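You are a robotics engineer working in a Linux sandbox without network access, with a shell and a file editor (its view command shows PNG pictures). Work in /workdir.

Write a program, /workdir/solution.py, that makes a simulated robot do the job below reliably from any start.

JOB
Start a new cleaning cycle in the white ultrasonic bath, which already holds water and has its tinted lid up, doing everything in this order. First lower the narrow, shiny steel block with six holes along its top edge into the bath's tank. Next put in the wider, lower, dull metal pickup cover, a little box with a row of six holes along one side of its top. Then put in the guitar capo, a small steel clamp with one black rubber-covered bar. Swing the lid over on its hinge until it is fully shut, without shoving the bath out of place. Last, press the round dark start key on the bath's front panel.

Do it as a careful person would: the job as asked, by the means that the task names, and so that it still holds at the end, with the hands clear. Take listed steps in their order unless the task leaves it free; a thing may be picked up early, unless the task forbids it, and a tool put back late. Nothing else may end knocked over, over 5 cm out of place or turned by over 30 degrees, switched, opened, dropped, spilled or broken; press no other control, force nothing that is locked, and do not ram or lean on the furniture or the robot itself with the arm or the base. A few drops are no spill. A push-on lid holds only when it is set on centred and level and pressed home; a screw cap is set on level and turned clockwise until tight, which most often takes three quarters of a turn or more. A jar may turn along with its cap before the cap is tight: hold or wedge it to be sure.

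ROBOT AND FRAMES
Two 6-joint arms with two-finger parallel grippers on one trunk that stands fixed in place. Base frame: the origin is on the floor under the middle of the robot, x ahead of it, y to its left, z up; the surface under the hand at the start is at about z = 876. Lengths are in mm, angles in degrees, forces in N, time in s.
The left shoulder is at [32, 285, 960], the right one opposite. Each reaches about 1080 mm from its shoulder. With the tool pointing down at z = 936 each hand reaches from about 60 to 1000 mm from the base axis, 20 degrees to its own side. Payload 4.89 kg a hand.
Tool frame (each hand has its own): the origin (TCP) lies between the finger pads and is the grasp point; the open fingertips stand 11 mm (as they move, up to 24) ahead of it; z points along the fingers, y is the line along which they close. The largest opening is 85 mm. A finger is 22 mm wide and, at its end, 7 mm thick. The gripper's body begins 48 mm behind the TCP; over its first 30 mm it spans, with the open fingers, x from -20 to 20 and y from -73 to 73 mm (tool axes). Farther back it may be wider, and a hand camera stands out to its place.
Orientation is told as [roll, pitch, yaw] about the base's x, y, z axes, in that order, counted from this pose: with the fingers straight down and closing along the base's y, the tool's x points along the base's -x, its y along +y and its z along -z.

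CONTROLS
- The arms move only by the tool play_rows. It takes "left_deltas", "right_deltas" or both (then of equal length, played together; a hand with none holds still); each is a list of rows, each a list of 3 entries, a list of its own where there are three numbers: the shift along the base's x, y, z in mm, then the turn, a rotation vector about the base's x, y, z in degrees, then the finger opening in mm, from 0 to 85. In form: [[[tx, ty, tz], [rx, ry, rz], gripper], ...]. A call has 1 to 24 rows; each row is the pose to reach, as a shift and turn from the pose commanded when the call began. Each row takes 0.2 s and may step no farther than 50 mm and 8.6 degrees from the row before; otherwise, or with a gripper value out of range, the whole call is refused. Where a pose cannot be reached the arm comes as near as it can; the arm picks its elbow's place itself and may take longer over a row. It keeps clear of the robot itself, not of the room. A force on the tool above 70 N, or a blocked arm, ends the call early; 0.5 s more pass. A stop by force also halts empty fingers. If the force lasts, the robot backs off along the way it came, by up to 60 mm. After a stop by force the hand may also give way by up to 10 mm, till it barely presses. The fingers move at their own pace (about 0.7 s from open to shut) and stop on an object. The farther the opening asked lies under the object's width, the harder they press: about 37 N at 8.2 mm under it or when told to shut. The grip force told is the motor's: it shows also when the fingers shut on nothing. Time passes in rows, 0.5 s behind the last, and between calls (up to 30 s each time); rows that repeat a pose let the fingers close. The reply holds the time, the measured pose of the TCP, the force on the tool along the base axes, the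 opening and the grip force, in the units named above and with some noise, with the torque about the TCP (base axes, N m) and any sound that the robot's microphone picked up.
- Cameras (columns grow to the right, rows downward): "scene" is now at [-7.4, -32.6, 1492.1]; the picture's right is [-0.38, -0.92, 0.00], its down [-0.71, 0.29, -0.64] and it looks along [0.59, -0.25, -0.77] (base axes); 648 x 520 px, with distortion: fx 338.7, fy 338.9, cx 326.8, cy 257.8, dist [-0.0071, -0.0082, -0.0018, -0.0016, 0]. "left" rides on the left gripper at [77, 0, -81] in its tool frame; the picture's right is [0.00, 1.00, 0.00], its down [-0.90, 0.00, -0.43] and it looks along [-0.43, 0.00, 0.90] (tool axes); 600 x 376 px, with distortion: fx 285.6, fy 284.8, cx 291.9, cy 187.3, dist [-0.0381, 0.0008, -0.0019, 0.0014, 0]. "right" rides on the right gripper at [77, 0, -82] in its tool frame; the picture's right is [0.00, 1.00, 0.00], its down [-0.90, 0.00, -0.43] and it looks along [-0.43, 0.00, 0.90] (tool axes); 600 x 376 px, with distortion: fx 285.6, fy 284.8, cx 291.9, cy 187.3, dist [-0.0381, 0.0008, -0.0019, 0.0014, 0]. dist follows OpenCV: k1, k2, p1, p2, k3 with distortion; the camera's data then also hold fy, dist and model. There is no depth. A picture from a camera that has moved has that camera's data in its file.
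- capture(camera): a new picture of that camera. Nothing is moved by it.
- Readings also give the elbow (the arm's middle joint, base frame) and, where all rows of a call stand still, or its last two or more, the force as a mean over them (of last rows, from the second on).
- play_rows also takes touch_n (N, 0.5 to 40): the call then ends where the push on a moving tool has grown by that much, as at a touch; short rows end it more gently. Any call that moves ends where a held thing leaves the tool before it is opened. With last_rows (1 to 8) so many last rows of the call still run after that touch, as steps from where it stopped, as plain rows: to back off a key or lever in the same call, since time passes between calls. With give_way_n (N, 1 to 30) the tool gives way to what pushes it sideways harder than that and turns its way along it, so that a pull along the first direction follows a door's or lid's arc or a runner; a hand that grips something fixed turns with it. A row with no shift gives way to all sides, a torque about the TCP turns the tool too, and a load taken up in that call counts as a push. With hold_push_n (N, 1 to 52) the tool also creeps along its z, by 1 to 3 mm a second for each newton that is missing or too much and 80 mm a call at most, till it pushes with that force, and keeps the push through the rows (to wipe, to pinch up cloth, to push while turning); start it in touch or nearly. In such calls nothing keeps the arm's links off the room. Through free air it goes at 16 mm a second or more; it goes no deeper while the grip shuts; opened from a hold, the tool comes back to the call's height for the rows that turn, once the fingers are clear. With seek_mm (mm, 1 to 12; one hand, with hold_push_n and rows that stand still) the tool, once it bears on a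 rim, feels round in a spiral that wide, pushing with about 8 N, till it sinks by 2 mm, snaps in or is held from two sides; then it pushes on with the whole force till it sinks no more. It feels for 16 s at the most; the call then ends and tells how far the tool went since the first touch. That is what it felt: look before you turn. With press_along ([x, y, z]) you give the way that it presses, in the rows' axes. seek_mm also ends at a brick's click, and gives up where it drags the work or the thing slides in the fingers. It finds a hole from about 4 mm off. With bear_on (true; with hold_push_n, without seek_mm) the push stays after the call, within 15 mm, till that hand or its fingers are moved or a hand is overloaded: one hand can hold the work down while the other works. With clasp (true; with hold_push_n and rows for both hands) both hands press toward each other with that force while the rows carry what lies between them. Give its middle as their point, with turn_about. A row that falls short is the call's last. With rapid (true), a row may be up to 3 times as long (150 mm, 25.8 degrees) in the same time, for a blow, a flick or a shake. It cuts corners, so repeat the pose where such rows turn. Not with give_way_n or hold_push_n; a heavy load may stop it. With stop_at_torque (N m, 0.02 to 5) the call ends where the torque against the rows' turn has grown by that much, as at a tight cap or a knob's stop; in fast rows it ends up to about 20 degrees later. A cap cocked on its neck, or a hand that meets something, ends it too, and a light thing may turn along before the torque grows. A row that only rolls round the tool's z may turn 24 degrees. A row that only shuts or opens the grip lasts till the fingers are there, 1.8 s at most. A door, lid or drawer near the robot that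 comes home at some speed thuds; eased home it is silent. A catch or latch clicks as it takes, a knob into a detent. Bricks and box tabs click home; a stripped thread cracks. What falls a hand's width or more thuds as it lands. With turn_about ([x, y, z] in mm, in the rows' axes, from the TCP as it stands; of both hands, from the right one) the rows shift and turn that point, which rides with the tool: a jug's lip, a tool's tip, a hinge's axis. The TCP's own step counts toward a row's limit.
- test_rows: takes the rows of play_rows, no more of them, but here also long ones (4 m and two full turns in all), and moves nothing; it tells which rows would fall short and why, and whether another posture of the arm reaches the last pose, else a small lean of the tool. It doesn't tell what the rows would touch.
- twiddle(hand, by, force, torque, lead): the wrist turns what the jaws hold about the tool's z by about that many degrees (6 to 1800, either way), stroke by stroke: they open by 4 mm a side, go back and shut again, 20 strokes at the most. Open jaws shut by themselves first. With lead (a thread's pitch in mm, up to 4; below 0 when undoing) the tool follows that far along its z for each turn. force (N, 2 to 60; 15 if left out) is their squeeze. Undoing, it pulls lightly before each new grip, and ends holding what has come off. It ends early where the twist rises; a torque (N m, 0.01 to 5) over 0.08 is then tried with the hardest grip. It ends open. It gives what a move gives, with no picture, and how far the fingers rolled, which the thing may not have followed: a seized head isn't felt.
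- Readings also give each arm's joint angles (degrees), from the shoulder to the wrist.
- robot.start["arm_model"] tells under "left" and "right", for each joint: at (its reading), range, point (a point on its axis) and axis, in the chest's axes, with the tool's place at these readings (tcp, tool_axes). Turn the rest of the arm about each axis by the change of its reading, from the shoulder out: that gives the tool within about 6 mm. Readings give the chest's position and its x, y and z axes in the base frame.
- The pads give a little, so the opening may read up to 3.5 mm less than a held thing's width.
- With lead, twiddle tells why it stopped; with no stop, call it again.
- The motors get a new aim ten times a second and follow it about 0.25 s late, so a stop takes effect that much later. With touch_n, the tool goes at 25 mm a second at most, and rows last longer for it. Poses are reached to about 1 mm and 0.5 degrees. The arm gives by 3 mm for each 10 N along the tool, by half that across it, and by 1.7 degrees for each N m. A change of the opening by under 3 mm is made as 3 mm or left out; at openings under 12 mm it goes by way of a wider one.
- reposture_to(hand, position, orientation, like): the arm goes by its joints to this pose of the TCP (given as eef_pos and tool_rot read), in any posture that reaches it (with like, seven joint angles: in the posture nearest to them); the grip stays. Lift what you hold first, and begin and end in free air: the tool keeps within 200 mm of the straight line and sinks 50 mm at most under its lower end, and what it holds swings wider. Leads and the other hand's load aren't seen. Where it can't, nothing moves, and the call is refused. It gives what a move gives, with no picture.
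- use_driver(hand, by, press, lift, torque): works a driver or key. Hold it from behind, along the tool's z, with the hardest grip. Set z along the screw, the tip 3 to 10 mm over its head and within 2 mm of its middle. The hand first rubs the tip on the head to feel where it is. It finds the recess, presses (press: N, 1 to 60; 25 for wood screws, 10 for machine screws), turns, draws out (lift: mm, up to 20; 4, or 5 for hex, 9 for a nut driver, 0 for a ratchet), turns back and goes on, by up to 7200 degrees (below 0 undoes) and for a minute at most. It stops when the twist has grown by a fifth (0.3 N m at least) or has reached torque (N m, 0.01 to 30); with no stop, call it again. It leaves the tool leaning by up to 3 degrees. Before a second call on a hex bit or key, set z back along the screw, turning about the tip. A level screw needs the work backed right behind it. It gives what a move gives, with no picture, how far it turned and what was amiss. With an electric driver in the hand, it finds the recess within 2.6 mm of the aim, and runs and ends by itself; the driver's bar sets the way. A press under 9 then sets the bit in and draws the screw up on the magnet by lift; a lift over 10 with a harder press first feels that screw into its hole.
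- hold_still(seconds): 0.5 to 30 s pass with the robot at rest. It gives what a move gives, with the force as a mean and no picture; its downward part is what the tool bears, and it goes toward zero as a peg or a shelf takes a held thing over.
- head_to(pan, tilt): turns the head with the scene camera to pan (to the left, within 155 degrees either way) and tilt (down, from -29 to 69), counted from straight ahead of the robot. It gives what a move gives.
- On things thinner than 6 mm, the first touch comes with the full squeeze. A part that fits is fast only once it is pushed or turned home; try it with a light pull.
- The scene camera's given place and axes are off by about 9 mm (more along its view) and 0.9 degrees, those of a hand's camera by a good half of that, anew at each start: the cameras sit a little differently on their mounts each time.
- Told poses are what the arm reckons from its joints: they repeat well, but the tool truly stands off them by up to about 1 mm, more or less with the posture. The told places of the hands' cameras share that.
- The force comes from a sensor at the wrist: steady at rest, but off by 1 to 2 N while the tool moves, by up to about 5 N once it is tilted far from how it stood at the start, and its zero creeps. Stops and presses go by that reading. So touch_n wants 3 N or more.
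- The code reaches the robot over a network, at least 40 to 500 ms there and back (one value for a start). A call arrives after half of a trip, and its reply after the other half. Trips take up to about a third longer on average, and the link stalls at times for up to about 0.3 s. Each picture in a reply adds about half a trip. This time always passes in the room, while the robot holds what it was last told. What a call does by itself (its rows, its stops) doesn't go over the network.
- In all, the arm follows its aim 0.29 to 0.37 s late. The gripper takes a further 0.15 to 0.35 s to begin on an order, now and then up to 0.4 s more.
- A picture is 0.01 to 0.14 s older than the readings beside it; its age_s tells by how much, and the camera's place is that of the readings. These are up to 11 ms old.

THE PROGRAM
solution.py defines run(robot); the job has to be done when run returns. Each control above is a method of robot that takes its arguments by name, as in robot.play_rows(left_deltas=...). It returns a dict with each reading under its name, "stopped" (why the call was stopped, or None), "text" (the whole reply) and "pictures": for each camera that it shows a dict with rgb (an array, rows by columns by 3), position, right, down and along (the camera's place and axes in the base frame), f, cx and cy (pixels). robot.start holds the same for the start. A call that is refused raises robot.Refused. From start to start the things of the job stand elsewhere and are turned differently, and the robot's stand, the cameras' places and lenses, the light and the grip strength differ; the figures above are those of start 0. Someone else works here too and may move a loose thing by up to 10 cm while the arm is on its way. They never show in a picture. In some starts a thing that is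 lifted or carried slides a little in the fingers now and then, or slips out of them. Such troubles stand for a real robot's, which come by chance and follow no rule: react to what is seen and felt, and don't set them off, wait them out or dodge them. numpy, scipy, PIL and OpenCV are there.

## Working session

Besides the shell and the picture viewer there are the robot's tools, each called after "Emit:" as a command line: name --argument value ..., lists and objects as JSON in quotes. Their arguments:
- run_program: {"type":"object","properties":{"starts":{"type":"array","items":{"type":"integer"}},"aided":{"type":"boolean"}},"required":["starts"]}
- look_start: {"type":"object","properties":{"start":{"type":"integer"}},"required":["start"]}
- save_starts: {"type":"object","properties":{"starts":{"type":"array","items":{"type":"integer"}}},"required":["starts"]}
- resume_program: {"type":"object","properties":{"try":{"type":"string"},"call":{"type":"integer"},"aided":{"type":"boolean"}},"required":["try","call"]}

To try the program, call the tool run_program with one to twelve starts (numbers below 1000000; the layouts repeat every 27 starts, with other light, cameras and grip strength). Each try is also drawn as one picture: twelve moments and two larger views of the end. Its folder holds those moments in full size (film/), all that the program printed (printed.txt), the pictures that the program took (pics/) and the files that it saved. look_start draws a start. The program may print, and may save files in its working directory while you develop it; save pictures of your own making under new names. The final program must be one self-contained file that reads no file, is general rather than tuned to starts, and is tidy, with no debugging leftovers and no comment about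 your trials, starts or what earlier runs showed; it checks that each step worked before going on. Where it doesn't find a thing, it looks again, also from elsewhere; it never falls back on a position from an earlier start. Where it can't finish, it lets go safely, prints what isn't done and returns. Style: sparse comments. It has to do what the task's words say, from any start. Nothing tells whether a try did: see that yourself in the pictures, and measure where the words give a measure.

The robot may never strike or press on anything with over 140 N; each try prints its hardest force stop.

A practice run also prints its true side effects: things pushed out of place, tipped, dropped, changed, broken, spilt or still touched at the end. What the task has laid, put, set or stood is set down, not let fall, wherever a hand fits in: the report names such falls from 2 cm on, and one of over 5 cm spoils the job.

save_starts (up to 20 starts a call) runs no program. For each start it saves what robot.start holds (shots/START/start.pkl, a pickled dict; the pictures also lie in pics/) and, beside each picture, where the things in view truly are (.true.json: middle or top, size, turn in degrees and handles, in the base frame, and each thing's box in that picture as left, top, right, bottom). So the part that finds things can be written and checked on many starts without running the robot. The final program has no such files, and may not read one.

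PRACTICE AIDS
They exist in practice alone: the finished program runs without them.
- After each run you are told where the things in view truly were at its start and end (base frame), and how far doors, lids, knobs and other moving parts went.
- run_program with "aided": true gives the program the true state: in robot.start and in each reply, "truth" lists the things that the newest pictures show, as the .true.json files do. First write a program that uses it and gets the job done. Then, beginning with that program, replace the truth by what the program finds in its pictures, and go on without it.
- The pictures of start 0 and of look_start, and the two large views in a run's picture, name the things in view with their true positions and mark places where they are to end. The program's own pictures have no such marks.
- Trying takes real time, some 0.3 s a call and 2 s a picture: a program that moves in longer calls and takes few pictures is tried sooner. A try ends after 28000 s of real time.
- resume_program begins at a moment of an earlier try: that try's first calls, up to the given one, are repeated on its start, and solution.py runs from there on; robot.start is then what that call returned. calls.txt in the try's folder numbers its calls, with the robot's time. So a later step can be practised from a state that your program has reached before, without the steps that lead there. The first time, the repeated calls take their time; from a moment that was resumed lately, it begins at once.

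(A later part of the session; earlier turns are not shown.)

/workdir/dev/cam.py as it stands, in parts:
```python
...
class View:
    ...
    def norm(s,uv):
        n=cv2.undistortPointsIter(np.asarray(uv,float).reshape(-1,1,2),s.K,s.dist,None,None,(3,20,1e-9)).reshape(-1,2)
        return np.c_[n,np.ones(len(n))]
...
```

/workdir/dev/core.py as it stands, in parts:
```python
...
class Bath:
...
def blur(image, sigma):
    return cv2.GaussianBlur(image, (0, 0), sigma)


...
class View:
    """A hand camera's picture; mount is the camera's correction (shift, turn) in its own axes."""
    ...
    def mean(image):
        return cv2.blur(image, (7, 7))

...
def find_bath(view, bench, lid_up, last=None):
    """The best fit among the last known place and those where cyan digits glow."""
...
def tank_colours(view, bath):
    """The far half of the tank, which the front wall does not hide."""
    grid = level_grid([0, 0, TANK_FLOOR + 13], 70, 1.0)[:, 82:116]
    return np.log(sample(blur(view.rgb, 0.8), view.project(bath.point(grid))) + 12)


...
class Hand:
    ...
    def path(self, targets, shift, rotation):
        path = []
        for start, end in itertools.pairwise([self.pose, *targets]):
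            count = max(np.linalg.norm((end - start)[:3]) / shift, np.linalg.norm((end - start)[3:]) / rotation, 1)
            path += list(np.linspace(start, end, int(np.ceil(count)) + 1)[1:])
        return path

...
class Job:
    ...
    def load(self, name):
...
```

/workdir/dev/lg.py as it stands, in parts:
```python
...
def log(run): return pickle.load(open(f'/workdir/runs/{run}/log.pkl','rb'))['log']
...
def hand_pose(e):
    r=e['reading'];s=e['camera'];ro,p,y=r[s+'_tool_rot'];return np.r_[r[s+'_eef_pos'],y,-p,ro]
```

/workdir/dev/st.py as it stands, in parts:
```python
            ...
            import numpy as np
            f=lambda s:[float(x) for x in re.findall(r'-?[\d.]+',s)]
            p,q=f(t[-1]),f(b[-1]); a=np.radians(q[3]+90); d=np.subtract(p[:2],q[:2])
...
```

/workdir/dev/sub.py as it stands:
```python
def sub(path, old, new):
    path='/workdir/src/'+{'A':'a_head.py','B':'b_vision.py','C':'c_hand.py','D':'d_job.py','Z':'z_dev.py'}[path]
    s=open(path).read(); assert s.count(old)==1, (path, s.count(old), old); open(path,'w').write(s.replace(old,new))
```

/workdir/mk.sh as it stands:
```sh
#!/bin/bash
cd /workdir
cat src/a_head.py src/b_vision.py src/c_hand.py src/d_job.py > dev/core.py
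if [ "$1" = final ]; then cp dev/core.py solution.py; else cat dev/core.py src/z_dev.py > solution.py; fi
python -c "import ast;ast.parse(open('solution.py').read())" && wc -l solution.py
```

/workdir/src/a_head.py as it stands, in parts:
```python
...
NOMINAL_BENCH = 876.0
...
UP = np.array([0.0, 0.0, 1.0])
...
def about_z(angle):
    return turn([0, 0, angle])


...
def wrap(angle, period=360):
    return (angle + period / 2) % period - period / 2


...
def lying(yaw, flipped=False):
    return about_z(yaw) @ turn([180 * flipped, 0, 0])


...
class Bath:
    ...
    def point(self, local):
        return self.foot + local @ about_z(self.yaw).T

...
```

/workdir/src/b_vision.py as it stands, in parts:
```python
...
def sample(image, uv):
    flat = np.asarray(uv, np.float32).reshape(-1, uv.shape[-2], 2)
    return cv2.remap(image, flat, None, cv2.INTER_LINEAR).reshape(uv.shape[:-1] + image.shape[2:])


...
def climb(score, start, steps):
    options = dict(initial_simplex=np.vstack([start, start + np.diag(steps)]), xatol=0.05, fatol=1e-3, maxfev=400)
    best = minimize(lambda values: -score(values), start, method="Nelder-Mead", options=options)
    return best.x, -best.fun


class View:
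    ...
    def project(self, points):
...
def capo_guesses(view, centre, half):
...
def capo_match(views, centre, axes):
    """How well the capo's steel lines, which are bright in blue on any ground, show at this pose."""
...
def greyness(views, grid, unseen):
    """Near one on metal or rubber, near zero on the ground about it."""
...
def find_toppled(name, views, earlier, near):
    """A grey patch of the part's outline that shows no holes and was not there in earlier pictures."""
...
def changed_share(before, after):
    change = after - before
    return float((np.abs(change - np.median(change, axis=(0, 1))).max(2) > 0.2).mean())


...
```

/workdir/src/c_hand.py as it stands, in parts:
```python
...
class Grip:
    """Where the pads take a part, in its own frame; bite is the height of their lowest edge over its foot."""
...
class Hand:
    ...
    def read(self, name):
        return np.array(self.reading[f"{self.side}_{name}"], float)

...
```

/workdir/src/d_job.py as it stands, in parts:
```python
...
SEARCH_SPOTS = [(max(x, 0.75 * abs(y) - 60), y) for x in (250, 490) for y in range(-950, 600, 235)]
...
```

```bash
cd /workdir; cat dev/show.py | head -30; python dev/show.py '^overview' 3 1.0 /tmp/a.jpg runs/018_start134 runs/018_start137; grep -nE "make_room|lower<|FORCED|TROUBLE|TRUE (trem|pick|capo|ultra)|changed" runs/018_start137/trace.txt | cut -c1-170 | tail -62
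```

```text
import sys,pickle,cv2,numpy as np,re
def show(runs,pat,cols=3,sc=1.,out='v/a.jpg',flip=False):
    ims=[]
    for run in runs:
      L=pickle.load(open(f'{run}/log.pkl','rb'))['log']
      for i,e in enumerate(L):
        if re.search(pat,e['tag']):
            im=e['pic']['rgb'][...,::-1].copy(); im=cv2.resize(im,None,fx=sc,fy=sc,interpolation=cv2.INTER_CUBIC if sc>1 else cv2.INTER_AREA)
            cv2.putText(im,f"{run.split('/')[-1]} {i} {e['tag']}",(5,15),0,.5,(0,255,255),1); ims.append(im)
    h=max(i.shape[0] for i in ims);w=max(i.shape[1] for i in ims)
    M=np.zeros((h*((len(ims)+cols-1)//cols),w*cols,3),np.uint8)
    for k,i in enumerate(ims): M[k//cols*h:k//cols*h+i.shape[0],k%cols*w:k%cols*w+i.shape[1]]=i
    cv2.imwrite(out,M,[1,90])
if __name__=='__main__':
    show(sys.argv[5:],sys.argv[1],int(sys.argv[2]),float(sys.argv[3]),sys.argv[4])
152:#127 196.1 lower<load l [968.3, 76.9, 953.6] [-0.2, -27.0, -11.9] F [0.5, 0.0, -1.9] w 36.0 39.1 stopped in row 7 (left hand): the force on the tool changed by as muc
153:      TRUE tremolo block [974.0, 76.0, 932.0] -12.0 90
154:#128 197.9 lower<load l [968.3, 76.9, 953.7] [-0.2, -27.0, -11.9] F [0.4, 0.4, -0.3] w 41.2 0.1 
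155:#129 199.6 make_room<load l [968.2, 77.1, 978.2] [-0.2, -27.0, -11.9] F [0.5, 0.0, -0.6] w 41.2 0.1 
156:#130 201.5 make_room<load l [968.1, 77.1, 978.3] [-0.2, -27.0, -11.9] F [0.5, -0.1, -0.4] w 0.0 21.2 
157:#131 204.9 make_room<load l [966.2, 39.3, 956.8] [-0.1, -27.0, -12.4] F [0.3, -0.1, 0.1] w 0.0 20.9 
158:#132 206.9 make_room<load l [970.0, 55.2, 957.0] [-0.1, -27.0, -12.4] F [0.1, 0.2, 0.1] w 0.0 20.8 stopped in row 6 (left hand): the force on the tool changed by as m
159:      TRUE tremolo block [976.0, 86.0, 932.0] -9.0 90
160:#133 208.1 make_room<load l [968.4, 49.3, 962.4] [-0.1, -27.0, -12.4] F [0.5, -0.2, -0.4] w 0.0 20.7 
165:    changed_share 0.04
184:      TRUE pickup cover [372.0, 253.0, 885.0] 94.0 0
186:      TRUE pickup cover [371.0, 253.0, 945.0] 94.0 0
187:#155 245.5 lower<load l [821.9, 81.4, 1026.8] [0.1, -27.2, -12.3] F [0.4, -0.1, -0.9] w 38.0 40.1 
188:      TRUE pickup cover [827.0, 81.0, 1004.0] 168.0 0
189:#156 pic 36 lower<load
190:      TRUE pickup cover [827.0, 81.0, 1005.0] 168.0 0
192:#157 248.4 lower<load l [962.8, 52.3, 1001.5] [0.1, -27.3, -12.3] F [0.1, 0.0, -0.8] w 38.0 39.8 
193:      TRUE pickup cover [968.0, 51.0, 979.0] 168.0 0
194:#158 251.2 lower<load l [962.6, 52.6, 970.5] [0.2, -26.8, -12.3] F [-0.1, -0.1, 1.1] w 38.0 39.9 stopped in row 9 (left hand): the force on the tool changed by as muc
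195:      TRUE pickup cover [967.0, 51.0, 948.0] 168.0 0
197:#159 252.2 lower<load l [962.8, 52.7, 977.2] [0.1, -26.7, -12.3] F [0.2, 0.0, -0.7] w 38.0 39.6 
198:      TRUE pickup cover [968.0, 51.0, 955.0] 168.0 0
199:#160 253.9 lower<load l [961.5, 48.1, 965.4] [-0.4, -27.2, -12.0] F [0.2, 0.0, -0.5] w 38.0 39.4 
200:      TRUE pickup cover [966.0, 47.0, 943.0] 168.0 0
201:#161 255.3 lower<load l [961.5, 48.0, 964.7] [-0.4, -27.2, -12.0] F [0.7, -0.1, 0.8] w 38.0 39.9 stopped in row 4 (left hand): the force on the tool changed by as muc
202:      TRUE pickup cover [966.0, 47.0, 942.0] 168.0 0
203:#162 257.1 lower<load l [961.5, 47.9, 964.7] [0.2, -27.2, -12.3] F [0.5, 0.0, -0.6] w 43.2 0.1 
204:      TRUE pickup cover [966.0, 46.0, 934.0] 168.0 0
205:#163 258.4 make_room<load l [961.6, 48.1, 978.2] [0.2, -27.2, -12.3] F [0.6, 0.3, -0.7] w 43.2 0.0 
206:#164 260.4 make_room<load l [961.5, 48.0, 978.2] [0.2, -27.2, -12.3] F [0.7, -0.2, -0.6] w 0.0 31.3 
207:#165 264.0 make_room<load l [976.7, 87.4, 965.7] [-0.4, -26.7, -11.5] F [0.6, -0.3, 0.2] w 0.0 31.5 stopped in row 14 (left hand): the force on the tool changed by as
212:    changed_share 0.09
268:#213 344.1 pick<fetch r [573.7, -725.3, 899.6] [0.2, 0.2, -13.9] F [-0.1, 0.3, 1.1] w 57.2 0.5 stopped in row 11 (right hand): the force on the tool changed by as muc
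269:      TRUE capo [567.0, -721.0, 885.0] 172.0 0
272:      TRUE capo [568.0, -720.0, 885.0] 171.0 0
274:      TRUE capo [567.0, -720.0, 953.0] 171.0 0
275:FORCED DROP capo 17 [-532. -221.   96.]
277:      TRUE capo [394.0, -71.0, 881.0] -151.0 0
278:!!! TROUBLE the capo slipped out of the fingers
305:#245 398.3 pick<fetch l [396.1, -74.9, 898.5] [-0.1, -27.3, 23.8] F [0.3, -0.3, -0.3] w 57.2 0.1 stopped in row 10 (left hand): the force on the tool changed by as mu
308:      TRUE capo [394.0, -71.0, 881.0] -150.0 0
310:      TRUE capo [394.0, -71.0, 941.0] -150.0 0
311:FORCED DROP capo 4 [-464.  -25.   87.]
312:#250 407.4 lower<load l [508.1, 138.4, 962.9] [-0.1, -27.4, -12.4] F [0.4, -0.4, -0.6] w 0.0 32.0 
313:      TRUE capo [470.0, 91.0, 881.0] -164.0 0
314:!!! TROUBLE the capo slipped out of the fingers
339:#274 440.1 pick<fetch l [471.5, 86.4, 898.6] [0.1, -27.1, 10.1] F [0.4, -0.4, -0.1] w 57.2 0.8 stopped in row 9 (left hand): the force on the tool changed by as much 
343:      TRUE capo [470.0, 92.0, 941.0] -164.0 0
344:#278 449.0 lower<load l [832.7, 99.2, 1022.0] [-0.1, -27.5, -12.2] F [0.3, 0.4, -1.1] w 40.0 39.9 
345:      TRUE capo [833.0, 103.0, 1000.0] 174.0 1
346:#279 pic 65 lower<load
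348:#280 452.0 lower<load l [973.9, 69.5, 995.9] [-0.1, -27.0, -12.2] F [0.4, 0.2, -0.4] w 40.0 39.9 
349:      TRUE capo [974.0, 73.0, 974.0] 174.0 0
350:#281 454.6 lower<load l [974.1, 69.3, 969.9] [-0.1, -27.0, -12.2] F [0.9, 0.5, 0.2] w 39.6 39.2 stopped in row 9 (left hand): the force on the tool changed by as much
351:      TRUE capo [974.0, 73.0, 948.0] 174.0 0
353:#282 455.6 lower<load l [974.0, 69.4, 976.6] [0.4, -26.5, -12.9] F [0.6, -0.1, -1.0] w 39.6 39.4 
354:      TRUE capo [974.0, 73.0, 955.0] 173.0 1
355:#283 457.3 lower<load l [972.5, 65.7, 969.8] [-0.2, -27.1, -12.1] F [-0.2, 0.2, 0.7] w 39.6 39.7 stopped in row 5 (left hand): the force on the tool changed by as muc
356:      TRUE capo [973.0, 69.0, 948.0] 174.0 0
357:#284 458.9 lower<load l [972.5, 65.7, 969.8] [-0.2, -27.1, -12.1] F [0.4, 0.0, -0.2] w 44.4 0.0 
358:      TRUE capo [973.0, 70.0, 947.0] 174.0 8
363:    changed_share 0.26
```

View /tmp/a.jpg

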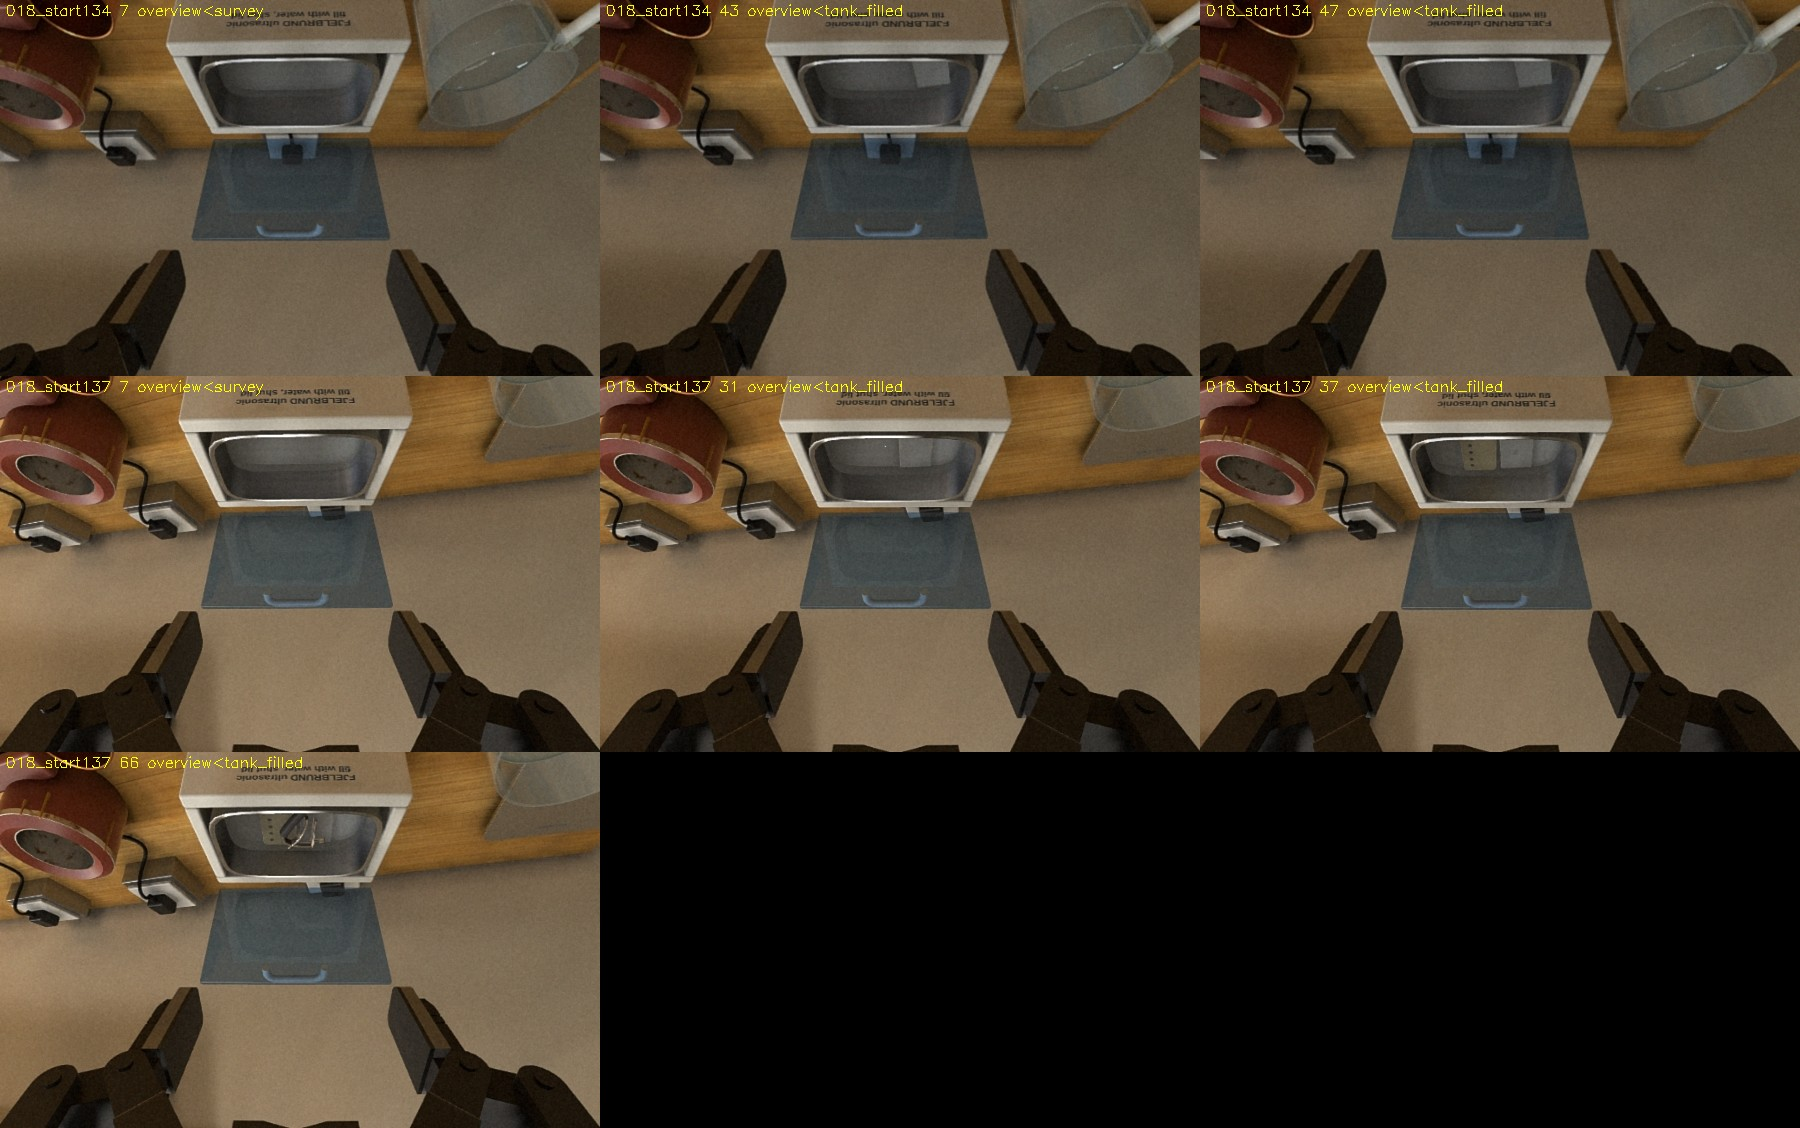

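```bash
cd /workdir/dev; cat lg.py | head -30; cat > t_ch.py <<'E'
import sys,glob,pickle,numpy as np,cv2,os
from core import *
import core
def view(e): return View(e['pic'], np.zeros(6) if e['mount'] is None else e['mount'], e['reading'][e['camera']+'_grip_width'], bool(e['held']))
out=[]
for run in sorted(glob.glob('../runs/01[5678]*')):
    L=pickle.load(open(run+'/log.pkl','rb'))['log']; prev=None; row=[]
    for e in L:
        if not e['tag'].startswith('overview'): continue
        v=view(e); m,b=find_bath(v,e['z'],True,Bath(**e['bath']))
        c=tank_colours(v,b)
        if prev is not None:
            ch=c-prev; ch=np.abs(ch-np.median(ch,axis=(0,1)))
            g=c.mean(2)-prev.mean(2); g=blur(g,1.5); g=np.abs(g-np.median(g))
            row.append((e['tag'][9:13],(ch.max(2)>.2).mean(),(g>.07).mean(),(g>.1).mean()))
        prev=c
    print(os.path.basename(run),' | '.join(f"{t} {a:.2f} {b:.2f} {c:.2f}" for t,a,b,c in row),flush=True)
E
python t_ch.py
```

```text
import sys,pickle,numpy as np,cv2
sys.path.insert(0,'/workdir/dev')
from core import *
np.set_printoptions(suppress=True,precision=1,linewidth=200)
NM={BLOCK:'tremolo block',COVER:'pickup cover',CAPO:'capo'}
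def log(run): return pickle.load(open(f'/workdir/runs/{run}/log.pkl','rb'))['log']
def view(e): return View(e['pic'],np.zeros(6) if e['mount'] is None else e['mount'],e['reading'][e['camera']+'_grip_width'])
def true(e,name): return next((t for t in e['truth'] or [] if t['name']==NM.get(name,name)),None)
def hand_pose(e):
    r=e['reading'];s=e['camera'];ro,p,y=r[s+'_tool_rot'];return np.r_[r[s+'_eef_pos'],y,-p,ro]
015_start115 tank 0.12 0.19 0.16 | tank 0.12 0.24 0.15 | tank 0.13 0.35 0.23 | shut 0.01 0.07 0.03
015_start119 tank 0.13 0.20 0.17 | tank 0.15 0.25 0.18 | tank 0.17 0.37 0.31 | shut 0.01 0.04 0.02
015_start121 tank 0.11 0.19 0.16 | tank 0.13 0.22 0.16 | tank 0.12 0.26 0.19 | shut 0.01 0.05 0.02
016_start116 tank 0.12 0.18 0.15 | tank 0.13 0.21 0.16 | tank 0.15 0.33 0.27 | shut 0.00 0.00 0.00
016_start118 tank 0.11 0.18 0.15 | tank 0.15 0.25 0.18 | tank 0.13 0.30 0.20 | shut 0.01 0.05 0.03
016_start120 tank 0.10 0.18 0.15 | tank 0.10 0.21 0.14 | tank 0.10 0.21 0.17 | shut 0.00 0.01 0.00
016_start124 tank 0.11 0.19 0.16 | tank 0.12 0.25 0.17 | tank 0.12 0.30 0.22 | shut 0.01 0.06 0.03
016_start125 tank 0.12 0.19 0.16 | tank 0.13 0.21 0.16 | tank 0.14 0.35 0.27 | shut 0.00 0.05 0.02
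016_start126 tank 0.12 0.19 0.16 | tank 0.09 0.20 0.13 | tank 0.10 0.28 0.21 | shut 0.01 0.06 0.03
016_start127 tank 0.13 0.20 0.17 | tank 0.12 0.24 0.15 | tank 0.22 0.39 0.33 | shut 0.01 0.06 0.03
016_start128 tank 0.11 0.19 0.16 | tank 0.14 0.23 0.18 | tank 0.16 0.35 0.28 | shut 0.01 0.04 0.02
016_start129 tank 0.13 0.19 0.16 | tank 0.10 0.22 0.13 | tank 0.10 0.19 0.16 | shut 0.00 0.01 0.00
016_start130 
016_start131 tank 0.12 0.19 0.16 | tank 0.11 0.23 0.17 | tank 0.12 0.26 0.20 | shut 0.01 0.06 0.02
016_start132 tank 0.12 0.19 0.16
017_start109 
017_start110 
017_start130 
017_start132 tank 0.12 0.19 0.16 | tank 0.11 0.23 0.17
017_start133 tank 0.12 0.19 0.16 | tank 0.11 0.21 0.14 | tank 0.07 0.20 0.13
017_start134 
017_start136 tank 0.11 0.19 0.15 | tank 0.14 0.22 0.17 | tank 0.11 0.25 0.19
017_start137 tank 0.12 0.19 0.16 | tank 0.04 0.16 0.09
018_start109 tank 0.14 0.19 0.17 | tank 0.12 0.23 0.17 | tank 0.10 0.21 0.17
018_start110 tank 0.11 0.19 0.15 | tank 0.10 0.22 0.12 | tank 0.15 0.37 0.29
018_start130 tank 0.12 0.19 0.16 | tank 0.12 0.22 0.14 | tank 0.10 0.21 0.16
018_start132 tank 0.11 0.18 0.15 | tank 0.11 0.24 0.17 | tank 0.11 0.30 0.22
018_start134 tank 0.01 0.21 0.11 | tank 0.00 0.00 0.00
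018_start137 tank 0.04 0.29 0.22 | tank 0.09 0.20 0.13 | tank 0.26 0.36 0.32
```

```bash
cd /workdir/dev; cat > ed.py <<'E'
from sub import sub
sub('B','''def tank_colours(view, bath):''','''def tank_shades(view, bath):''')
sub('B','''    return np.log(sample(blur(view.rgb, 0.8), view.project(bath.point(grid))) + 12)''','''    return blur(sample(view.log, view.project(bath.point(grid))), 1.8)''')
sub('B','''    return float((np.abs(change - np.median(change, axis=(0, 1))).max(2) > 0.2).mean())''','''    return float((np.abs(change - np.median(change)) > 0.1).mean())''')
sub('D','''self.tank = tank_colours(view, self.bath)''','''self.tank = tank_shades(view, self.bath)''')
sub('D','''        colours = tank_colours(view, self.bath)
        filled = changed_share(self.tank, colours) > 0.04
        if filled:
            self.tank = colours''','''        shades = tank_shades(view, self.bath)
        filled = changed_share(self.tank, shades) > 0.055
        if filled:
            self.tank = shades''')
E
python ed.py; cd ..; ./mk.sh; cd dev; sed -i 's/c=tank_colours(v,b)/c=tank_shades(v,b)/; /ch=c-prev/d; /g=c.mean/d; s/row.append(.*/row.append((e["tag"][9:13],changed_share(prev,c)))/; s/f"{t} {a:.2f} {b:.2f} {c:.2f}" for t,a,b,c in row/f"{t} {a:.2f}" for t,a in row/' t_ch.py; python t_ch.py | awk 'NF>1' | cut -c5- ; cd ..; for s in 109 110 137; do grep -E -B6 "TROUBLE the (fing|grip)" runs/018_start$s/trace.txt | cut -c1-170; done; grep -E "TRUE (capo)|FORCED|toppled" runs/018_start110/trace.txt
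```

```text
1216 solution.py
start115 tank 0.16 | tank 0.15 | tank 0.23 | shut 0.03
start119 tank 0.17 | tank 0.18 | tank 0.32 | shut 0.02
start121 tank 0.16 | tank 0.16 | tank 0.20 | shut 0.02
start116 tank 0.15 | tank 0.16 | tank 0.27 | shut 0.00
start118 tank 0.15 | tank 0.19 | tank 0.21 | shut 0.02
start120 tank 0.15 | tank 0.14 | tank 0.17 | shut 0.00
start124 tank 0.16 | tank 0.18 | tank 0.23 | shut 0.03
start125 tank 0.16 | tank 0.16 | tank 0.27 | shut 0.02
start126 tank 0.16 | tank 0.13 | tank 0.22 | shut 0.03
start127 tank 0.17 | tank 0.15 | tank 0.33 | shut 0.03
start128 tank 0.16 | tank 0.18 | tank 0.28 | shut 0.02
start129 tank 0.16 | tank 0.14 | tank 0.16 | shut 0.00
start131 tank 0.16 | tank 0.17 | tank 0.21 | shut 0.02
start132 tank 0.15
start132 tank 0.16 | tank 0.17
start133 tank 0.16 | tank 0.14 | tank 0.13
start136 tank 0.15 | tank 0.17 | tank 0.19
start137 tank 0.16 | tank 0.09
start109 tank 0.17 | tank 0.17 | tank 0.17
start110 tank 0.16 | tank 0.12 | tank 0.30
start130 tank 0.16 | tank 0.13 | tank 0.16
start132 tank 0.15 | tank 0.17 | tank 0.23
start134 tank 0.11 | tank 0.00
start137 tank 0.22 | tank 0.13 | tank 0.32
#83 118.6 pick<fetch l [441.1, 210.1, 961.3] [-0.3, -23.2, -7.6] F [1.3, -0.6, 0.6] w 56.4 0.0 
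#84 pic 24 sight_again<pick
    find_part (pickup cover [444.67 209.59 874.89] -7.58 (70 38 18) False False)
#85 119.6 pick<fetch l [441.2, 210.0, 955.9] [0.3, -22.7, -7.8] F [0.0, -0.5, 0.5] w 56.4 0.0 
#86 122.7 pick<fetch l [441.6, 210.1, 908.9] [0.0, -22.9, -7.3] F [1.5, -0.2, 0.3] w 56.4 0.5 stopped in row 11 (left hand): the force on the tool changed by as much as w
      TRUE pickup cover [421.0, 270.0, 885.0] -4.0 0
!!! TROUBLE the fingers met something beside the pickup cover
#157 pic 42 sight_again<pick
    find_part (capo [ 567.27 -726.21  879.96] 166.23 (74 39 10) False False)
#158 230.8 pick<fetch r [574.6, -727.0, 953.8] [-0.1, 0.0, -14.0] F [0.0, 0.8, 0.7] w 57.3 0.0 
#159 233.2 pick<fetch r [574.2, -728.8, 909.5] [-0.1, -0.1, -14.0] F [0.0, 0.8, 0.6] w 57.3 0.0 
#160 235.1 pick<fetch r [574.0, -728.8, 905.2] [0.4, -0.1, -13.5] F [-0.1, 0.7, -0.2] w 57.3 0.0 stopped in row 7 (right hand): the force on the tool changed by as much a
      TRUE capo [567.0, -721.0, 885.0] 172.0 0
!!! TROUBLE the fingers met something beside the capo
--
#228 336.7 pick<fetch r [555.1, -698.8, 958.2] [-0.3, -0.2, -14.7] F [0.3, 0.2, 0.8] w 56.8 0.0 
#229 pic 62 sight_again<pick
    find_part (capo [ 548.   -698.15  879.96] 165.71 (74 39 10) False False)
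#230 338.4 pick<fetch r [554.6, -700.0, 954.2] [0.2, -0.2, -14.2] F [0.4, 0.5, 0.3] w 56.8 0.2 
#231 341.0 pick<fetch r [554.9, -699.7, 908.8] [0.2, 0.3, -14.2] F [0.4, 0.6, 0.6] w 56.8 0.1 
#232 342.5 pick<fetch r [554.8, -700.1, 905.7] [0.1, 0.3, -14.2] F [0.4, 0.8, 0.2] w 56.8 0.1 stopped in row 4 (right hand): the force on the tool changed by as much as w
!!! TROUBLE the fingers met something beside the capo
      TRUE tremolo block [381.0, 111.0, 883.0] -28.0 90
#71 104.6 pick<fetch l [427.5, 39.1, 908.6] [0.0, -26.9, -28.0] F [0.5, -0.4, 0.2] w 54.4 0.1 
#72 107.5 pick<fetch l [427.4, 39.4, 899.2] [0.1, -27.3, -28.0] F [0.6, 0.0, 0.6] w 54.4 0.8 stopped in row 11 (left hand): the force on the tool changed by as much as wa
#73 108.5 pick<fetch l [427.3, 39.2, 904.4] [-0.1, -26.8, -27.9] F [0.3, 0.0, -0.3] w 54.4 0.0 
#74 110.8 pick<fetch l [427.4, 39.2, 904.5] [-0.1, -26.9, -27.9] F [0.4, 0.2, -0.5] w 0.0 31.3 
#75 112.8 pick<fetch l [427.4, 39.2, 904.5] [-0.1, -26.9, -27.9] F [0.3, 0.0, -0.3] w 54.8 0.2 
!!! TROUBLE the grip on the steel block missed
      TRUE capo [567.0, -721.0, 885.0] 173.0 0
FORCED DROP steel block 4 [-502.  -80.  111.]
      TRUE capo [567.0, -721.0, 885.0] 172.0 0
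      TRUE capo [567.0, -721.0, 885.0] 173.0 0
      TRUE capo [567.0, -721.0, 953.0] 173.0 0
FORCED DROP capo 1 [-326. -772.   97.]
      TRUE capo [548.0, -693.0, 885.0] 172.0 0
    find_toppled (capo [ 643.9  -582.4   875.87] 0.0 (72 10 24) False True)
      TRUE capo [547.0, -694.0, 885.0] 172.0 0
      TRUE capo [547.0, -694.0, 945.0] 172.0 0
FORCED DROP capo 0 [-328. -764.   90.]
      TRUE capo [543.0, -691.0, 885.0] 173.0 0
    find_toppled (capo [ 643.9  -583.9   875.87] 0.0 (72 10 24) False True)
      TRUE capo [541.0, -691.0, 885.0] 173.0 0
      TRUE capo [541.0, -691.0, 945.0] 173.0 0
      TRUE capo [386.0, 2.0, 905.0] -128.0 0
      TRUE capo [385.0, 2.0, 889.0] -128.0 1
      TRUE capo [386.0, 2.0, 881.0] -128.0 0
      TRUE capo [386.0, 3.0, 941.0] -128.0 0
      TRUE capo [833.0, 107.0, 1000.0] 174.0 1
      TRUE capo [973.0, 75.0, 976.0] 174.0 0
      TRUE capo [974.0, 75.0, 938.0] 174.0 1
      TRUE capo [973.0, 75.0, 930.0] 174.0 0
```

```bash
cd /workdir; grep -nE "FORCED|TROUBLE|toppled|TRUE trem" runs/018_start137/trace.txt | cut -c1-150 | head -20; grep -nE "pic [0-9]+|find_|TROUBLE" runs/018_start110/trace.txt | sed -n '55,120p' | cut -c1-120 | awk '/pic/{printf "%s %s; ", $3,$4; next}{print}'; python dev/show.py '^sight_again' 3 1.0 /tmp/a.jpg runs/018_start110
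```

```text
2:      TRUE tremolo block [361.0, -90.0, 894.0] -90.0 0
52:      TRUE tremolo block [360.0, -90.0, 894.0] -90.0 1
54:      TRUE tremolo block [359.0, -90.0, 954.0] -90.0 1
55:FORCED DROP steel block 5 [-488.  -74.  112.]
57:      TRUE tremolo block [430.0, 39.0, 883.0] -28.0 90
58:!!! TROUBLE the steel block slipped out of the fingers
68:    find_toppled (steel block [430.1   38.7  875.82] 152.0 (70 36 14) False True)
76:    find_toppled (steel block [432.1   36.7  875.82] 152.0 (70 36 14) False True)
81:      TRUE tremolo block [400.0, 84.0, 883.0] -28.0 90
83:      TRUE tremolo block [381.0, 111.0, 883.0] -28.0 90
89:!!! TROUBLE the grip on the steel block missed
99:    find_toppled (steel block [382.1  110.7  875.82] 152.0 (70 36 14) False True)
107:    find_toppled (steel block [382.1  110.7  875.82] 152.0 (70 36 14) False True)
118:      TRUE tremolo block [381.0, 111.0, 943.0] -28.0 90
119:FORCED DROP steel block 9 [-201.   18.  119.]
121:      TRUE tremolo block [734.0, 146.0, 883.0] -12.0 90
122:!!! TROUBLE the steel block slipped out of the fingers
132:    find_toppled (steel block [733.9  146.5  875.82] 168.0 (70 36 14) False True)
143:      TRUE tremolo block [734.0, 146.0, 943.0] -12.0 90
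145:      TRUE tremolo block [833.0, 106.0, 1002.0] -12.0 90
39 free_spot<fetch; 40 free_spot<fetch; 41 free_spot<fetch; 42 sight_again<pick; 204:    find_part (capo [ 567.27 -726.21  879.96] 166.23 (74 39 10) False False)
209:!!! TROUBLE the fingers met something beside the capo
43 inspect<fetch; 44 inspect<fetch; 45 inspect<fetch; 218:    find_part (capo [ 566.92 -725.37  881.18] 165.28 (74 39 10) False False)
46 free_spot<fetch; 47 free_spot<fetch; 48 free_spot<fetch; 49 sight_again<pick; 247:    find_part (capo [ 566.89 -726.29  880.54] 165.53 (74 39 10) False False)
259:!!! TROUBLE the capo slipped out of the fingers
50 inspect<fetch; 51 inspect<fetch; 52 inspect<fetch; 268:    find_part None
269:    find_toppled (capo [ 643.9  -582.4   875.87] 0.0 (72 10 24) False True)
53 inspect<fetch; 54 inspect<fetch; 55 inspect<fetch; 276:    find_part (capo [ 547.51 -697.7   880.64] 164.54 (74 39 10) False False)
56 inspect<fetch; 57 inspect<fetch; 58 inspect<fetch; 283:    find_part (capo [ 547.66 -697.63  880.32] 165.17 (74 39 10) False False)
59 free_spot<fetch; 60 free_spot<fetch; 61 free_spot<fetch; 62 sight_again<pick; 312:    find_part (capo [ 548.   -698.15  879.96] 165.71 (74 39 10) False False)
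316:!!! TROUBLE the fingers met something beside the capo
63 inspect<fetch; 64 inspect<fetch; 65 inspect<fetch; 325:    find_part (capo [ 547.33 -697.65  881.67] 164.63 (74 39 10) False False)
66 free_spot<fetch; 67 free_spot<fetch; 68 free_spot<fetch; 69 sight_again<pick; 354:    find_part (capo [ 547.88 -698.41  879.39] 164.84 (74 39 10) False False)
366:!!! TROUBLE the capo slipped out of the fingers
70 inspect<fetch; 71 inspect<fetch; 72 inspect<fetch; 375:    find_part None
376:    find_toppled (capo [ 643.9  -583.9   875.87] 0.0 (72 10 24) False True)
73 inspect<fetch; 74 inspect<fetch; 75 inspect<fetch; 383:    find_part (capo [ 542.35 -695.12  880.18] 165.18 (74 39 10) False False)
76 inspect<fetch; 77 inspect<fetch; 78 inspect<fetch; 390:    find_part (capo [ 542.25 -695.13  880.73] 165.66 (74 39 10) False False)
79 free_spot<fetch; 80 free_spot<fetch; 81 free_spot<fetch; 82 sight_again<pick; 419:    find_part (capo [ 542.36 -695.79  880.26] 166.18 (74 39 10) False False)
83 inspect<fetch; 84 inspect<fetch; 85 inspect<fetch; 
```

View /tmp/a.jpg

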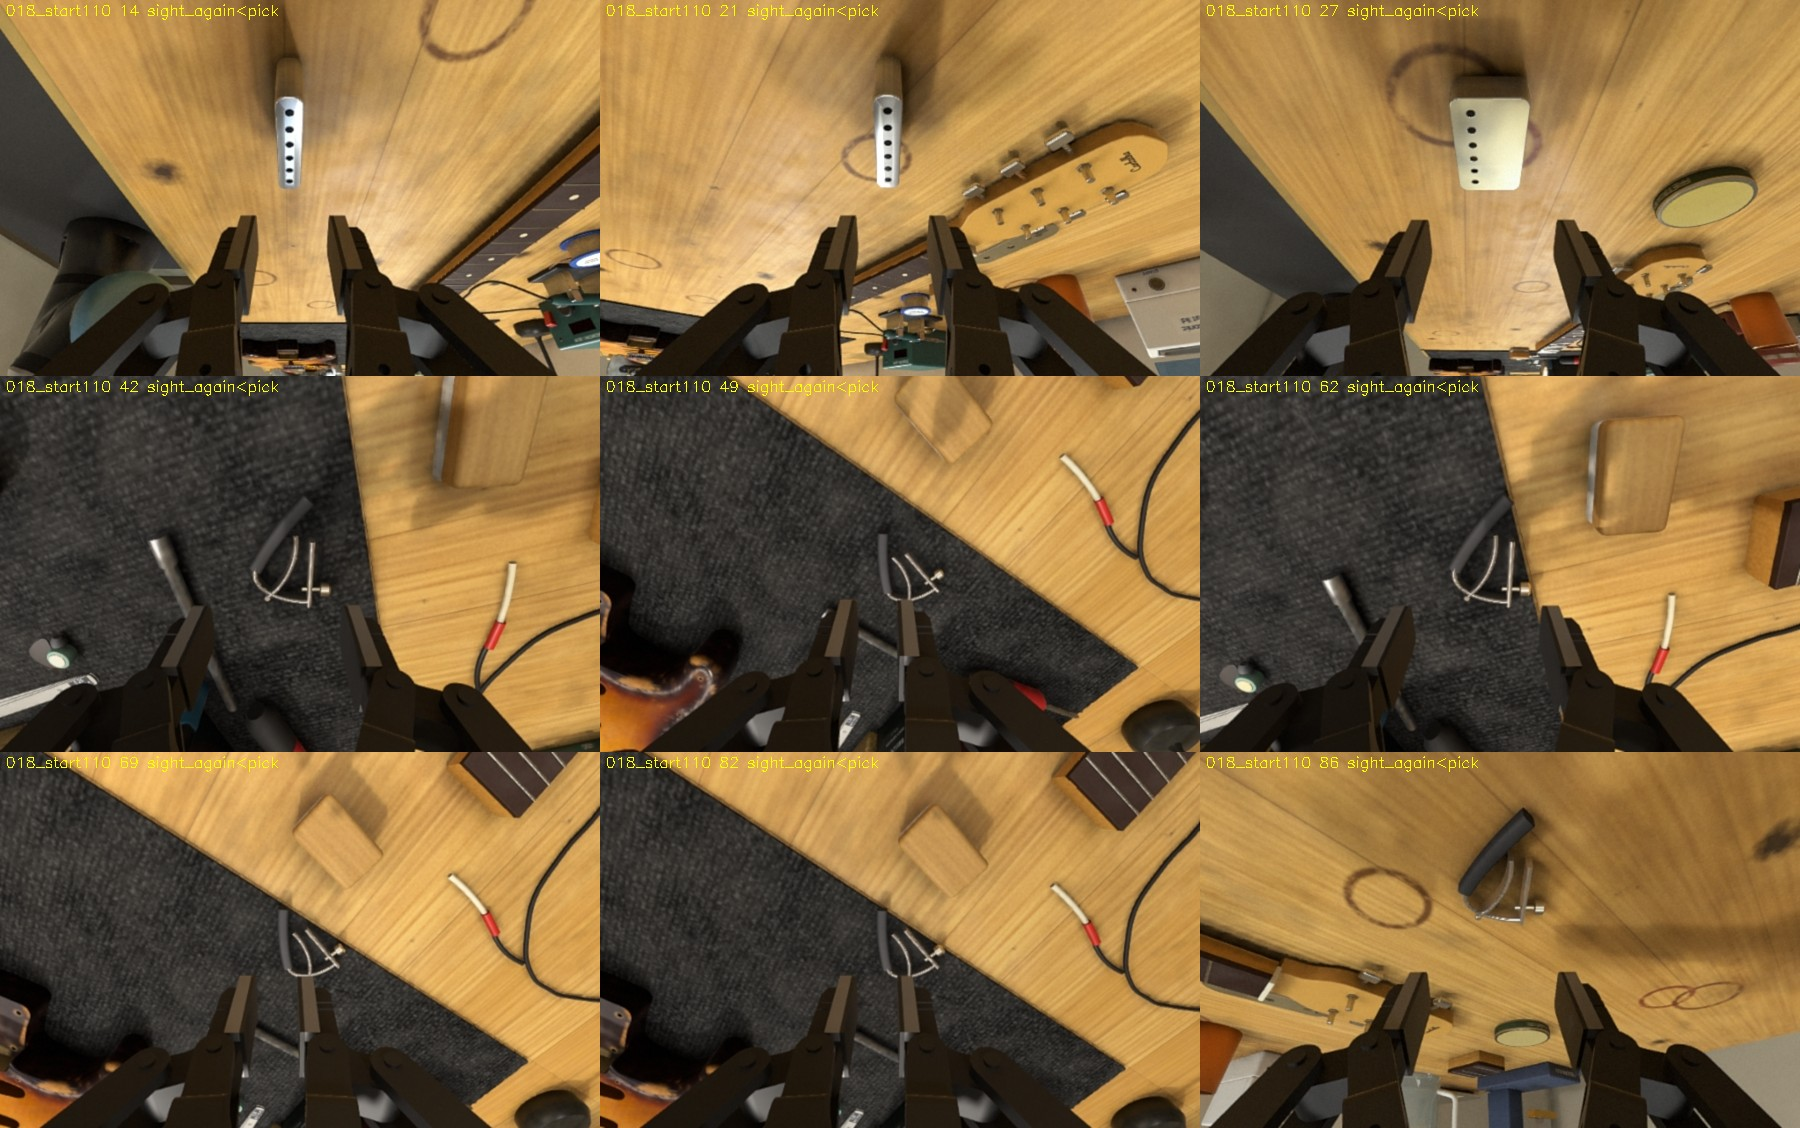

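```bash
cd /workdir; grep -c "met something beside the capo" runs/01[0-9]*/trace.txt | grep -v ":0"; cd dev; cat > t_capo.py <<'E'
from lg import *
import glob,os,re
for run in sorted(glob.glob('../runs/01[5678]*')):
    T=open(run+'/trace.txt').read().split('\n'); tr=None; o=[]
    for i,l in enumerate(T):
        if l.startswith('      TRUE capo'): tr=[float(x) for x in re.findall(r'-?[\d.]+',l)]
        if 'sight_again' in l and i+2<len(T):
            for j in (1,2):
                if 'find_part (capo' in T[i+j]:
                    f=[float(x) for x in re.findall(r'-?[\d.]+',T[i+j])]; fl='True' in T[i+j]
                    side=[k for k in T[i:i+5] if 'pick<fetch' in k][0].split()[3]
                    d=np.subtract(f[:3],tr[:3])@about_z(tr[3])
                    if not fl: o.append(f"{side} {d[0]:.1f},{d[1]:.1f} {wrap(f[3]-tr[3]):.0f}")
    if o: print(os.path.basename(run),' | '.join(o))
E
python t_capo.py
```

```text
runs/018_start110/trace.txt:2
018_start109 r -0.8,3.2 -6 | r 0.8,2.6 -7 | l 1.9,1.9 -8
018_start110 r -0.9,5.1 -7 | r -0.6,5.3 -6 | r -0.7,5.1 -6 | r -0.6,5.4 -7 | r 0.1,4.8 -7 | l -0.2,3.9 -6
018_start130 r 1.1,2.2 -8 | r 0.9,2.7 -8 | l 1.9,2.3 -8
018_start132 r 1.2,3.2 -7 | l -0.5,3.9 -6
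018_start137 r -0.7,2.7 -7 | l 1.7,4.3 -5 | l 1.4,4.4 -6
```

```bash
cd /workdir/dev; cat > ed.py <<'E'
from sub import sub
sub('C','Grip((-7, 0), 0, 39, 1.5)','Grip((-6, 0), 0, 39, 1.5)')
sub('B','''def find_toppled(name, views, earlier, near):
    """A grey patch of the part's outline that shows no holes and was not there in earlier pictures."""''','''def find_toppled(name, views, near, earlier, former):
    """A grey patch of the part's outline that shows no holes and is new since the part lay at its former place."""''')
sub('B','''        new, scores = grey - greyness(earlier, grid + z * UP, 0.0), []''','''        old = greyness(earlier, grid + z * UP, 0.0) * (np.linalg.norm(grid - former, axis=2) > 50)
        new, scores = grey - old, []''')
sub('D','''        self.bench, self.seen, self.dropped, self.failed_grasps = NOMINAL_BENCH, {}, set(), []
''','''        self.bench, self.seen, self.failed_grasps = NOMINAL_BENCH, {}, []
        self.before_grasp, self.dropped, self.toppled = {}, set(), set()
''')
sub('D','''        if views and not part and name in self.dropped:
            part = find_toppled(name, views, self.lane_views, np.r_[self.seen[name][:2], self.bench])''','''        if views and not part and name in self.toppled:
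            earlier, former = self.before_grasp[name]
            part = find_toppled(name, views, np.r_[self.seen[name][:2], self.bench], self.lane_views + earlier, former)''')
sub('D','''        height, offset = next(self.vantages)
        for spot in sorted(SEARCH_SPOTS, key=lambda spot: np.linalg.norm(spot - near[:2])):
            spot = np.array([*spot, self.bench])
''','''        height, offset = next(self.vantages)
        for count, spot in enumerate(sorted(SEARCH_SPOTS, key=lambda spot: np.linalg.norm(spot - near[:2]))):
            if count == 3 and name in self.dropped - self.toppled:
                return self.toppled.add(name)
            spot = np.array([*spot, self.bench])
''')
sub('D','''        elif np.linalg.norm((part.foot - last)[:2]) < 45:
''','''        elif np.linalg.norm((part.foot - last)[:2]) < 45:
            if name not in self.dropped:
                self.before_grasp[name] = views, part.foot
''')
sub('D','''        hand = None
        for _ in range(6):''','''        hand = None
        for _ in range(8):''')
E
python ed.py; cd ..; ./mk.sh
```

```text
1223 solution.py
```

```bash
cd /workdir/dev; cat > t1.py <<'E'
from lg import *
L=log('018_start110')
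ims=[L[i]['pic']['rgb'][...,::-1] for i in (50,51,52)]
cv2.imwrite('/tmp/a.jpg',np.hstack(ims))
for i in (50,51,52): print(hand_pose(L[i]))
E
python t1.py; sed -n 252,262p ../runs/018_start110/trace.txt | cut -c1-150
```

```text
[ 416.8 -643.4 1129.9    0.    -0.     0.3]
[ 462.8 -618.4 1129.4    0.    -0.1   -0.2]
[ 416.3 -593.4 1129.8    0.    -0.    -0.2]
#188 281.5 pick<fetch r [539.0, -704.8, 905.2] [-0.2, -0.3, -54.4] F [0.2, 0.5, 0.3] w 6.0 27.4 
      TRUE capo [567.0, -721.0, 885.0] 173.0 0
#189 283.2 lift<fetch r [538.9, -704.8, 973.2] [-0.3, -0.2, -54.4] F [0.0, 0.6, -0.5] w 6.0 27.5 
      TRUE capo [567.0, -721.0, 953.0] 173.0 0
FORCED DROP capo 1 [-326. -772.   97.]
#192 286.6 set_down<fetch r [483.9, -618.4, 972.9] [-0.2, -0.2, -47.0] F [0.3, 0.7, -0.3] w 0.0 23.5 
      TRUE capo [548.0, -693.0, 885.0] 172.0 0
!!! TROUBLE the capo slipped out of the fingers
#193 288.5 recover r [484.0, -618.4, 1046.5] [-0.2, -0.2, -47.0] F [-0.4, 0.1, -0.2] w 0.0 23.5 
    least_lean 27
#198 291.2 inspect<fetch r [416.8, -643.4, 1129.9] [0.3, 0.0, 0.0] F [0.6, 0.8, 0.0] w 84.9 0.1 
```

View /tmp/a.jpg

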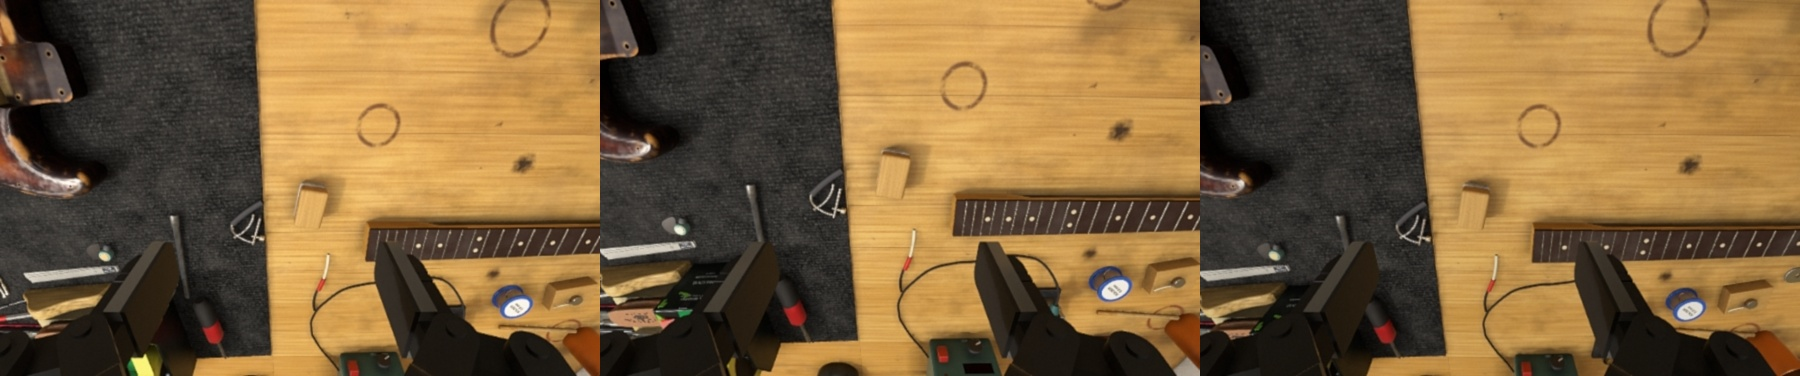

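```bash
cd /workdir/dev; cat > t1.py <<'E'
from lg import *
import time
L=log('018_start110')
for ii in ((50,51,52),(70,71,72),(53,54,55),(56,57,58)):
  V=[view(L[i]) for i in ii]; near=np.array([424,-618,876.]) if ii[0] in (50,70) else np.array([548,-693,876.])
  for k,v in enumerate(V):
    t=time.time();G=capo_guesses(v,near+7*UP,200); 
    R=[climb(lambda x: capo_match(V, x[:3], lying(x[3], f)), np.r_[c, y], [1.5, 1.5, 3, 3]) for c,y,f in G]
    print(ii,k,[(tuple(r[0][:2].round().astype(int).tolist()),round(r[1],2)) for r in R],round(time.time()-t,1))
E
python t1.py
```

```text
(50, 51, 52) 0 [((547, -698), np.float64(0.57)), ((547, -698), np.float64(0.57)), ((624, -564), np.float64(0.44)), ((485, -607), np.float64(0.36)), ((621, -600), np.float64(0.44))] 1.4
(50, 51, 52) 1 [((547, -698), np.float64(0.57)), ((547, -698), np.float64(0.57)), ((547, -698), np.float64(0.57)), ((625, -564), np.float64(0.44)), ((474, -611), np.float64(0.41))] 1.4
(50, 51, 52) 2 [((621, -600), np.float64(0.44)), ((485, -607), np.float64(0.36)), ((474, -611), np.float64(0.41)), ((485, -607), np.float64(0.36)), ((625, -564), np.float64(0.44))] 1.4
(70, 71, 72) 0 [((543, -696), np.float64(0.58)), ((543, -696), np.float64(0.58)), ((543, -696), np.float64(0.58)), ((485, -608), np.float64(0.36)), ((475, -599), np.float64(0.41))] 1.5
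(70, 71, 72) 1 [((543, -696), np.float64(0.58)), ((543, -696), np.float64(0.58)), ((543, -696), np.float64(0.58)), ((485, -608), np.float64(0.36)), ((622, -600), np.float64(0.46))] 1.4
(70, 71, 72) 2 [((622, -600), np.float64(0.46)), ((583, -486), np.float64(0.27)), ((475, -611), np.float64(0.4)), ((485, -609), np.float64(0.36)), ((622, -600), np.float64(0.46))] 1.3
(53, 54, 55) 0 [((548, -698), np.float64(0.79)), ((548, -698), np.float64(0.79)), ((624, -599), np.float64(0.45)), ((624, -563), np.float64(0.45)), ((650, -602), np.float64(0.46))] 1.4
(53, 54, 55) 1 [((548, -698), np.float64(0.79)), ((548, -698), np.float64(0.79)), ((548, -698), np.float64(0.79)), ((624, -599), np.float64(0.45)), ((625, -563), np.float64(0.45))] 1.5
(53, 54, 55) 2 [((548, -698), np.float64(0.79)), ((548, -698), np.float64(0.79)), ((624, -599), np.float64(0.45)), ((625, -563), np.float64(0.45)), ((642, -601), np.float64(0.46))] 1.4
(56, 57, 58) 0 [((548, -698), np.float64(0.89)), ((548, -698), np.float64(0.89)), ((648, -602), np.float64(0.45)), ((650, -566), np.float64(0.42)), ((622, -600), np.float64(0.44))] 1.4
(56, 57, 58) 1 [((548, -698), np.float64(0.89)), ((548, -698), np.float64(0.89)), ((626, -564), np.float64(0.43)), ((623, -600), np.float64(0.44)), ((648, -602), np.float64(0.45))] 1.3
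(56, 57, 58) 2 [((548, -698), np.float64(0.89)), ((548, -698), np.float64(0.89)), ((623, -599), np.float64(0.44)), ((626, -564), np.float64(0.43)), ((648, -602), np.float64(0.45))] 1.3
```

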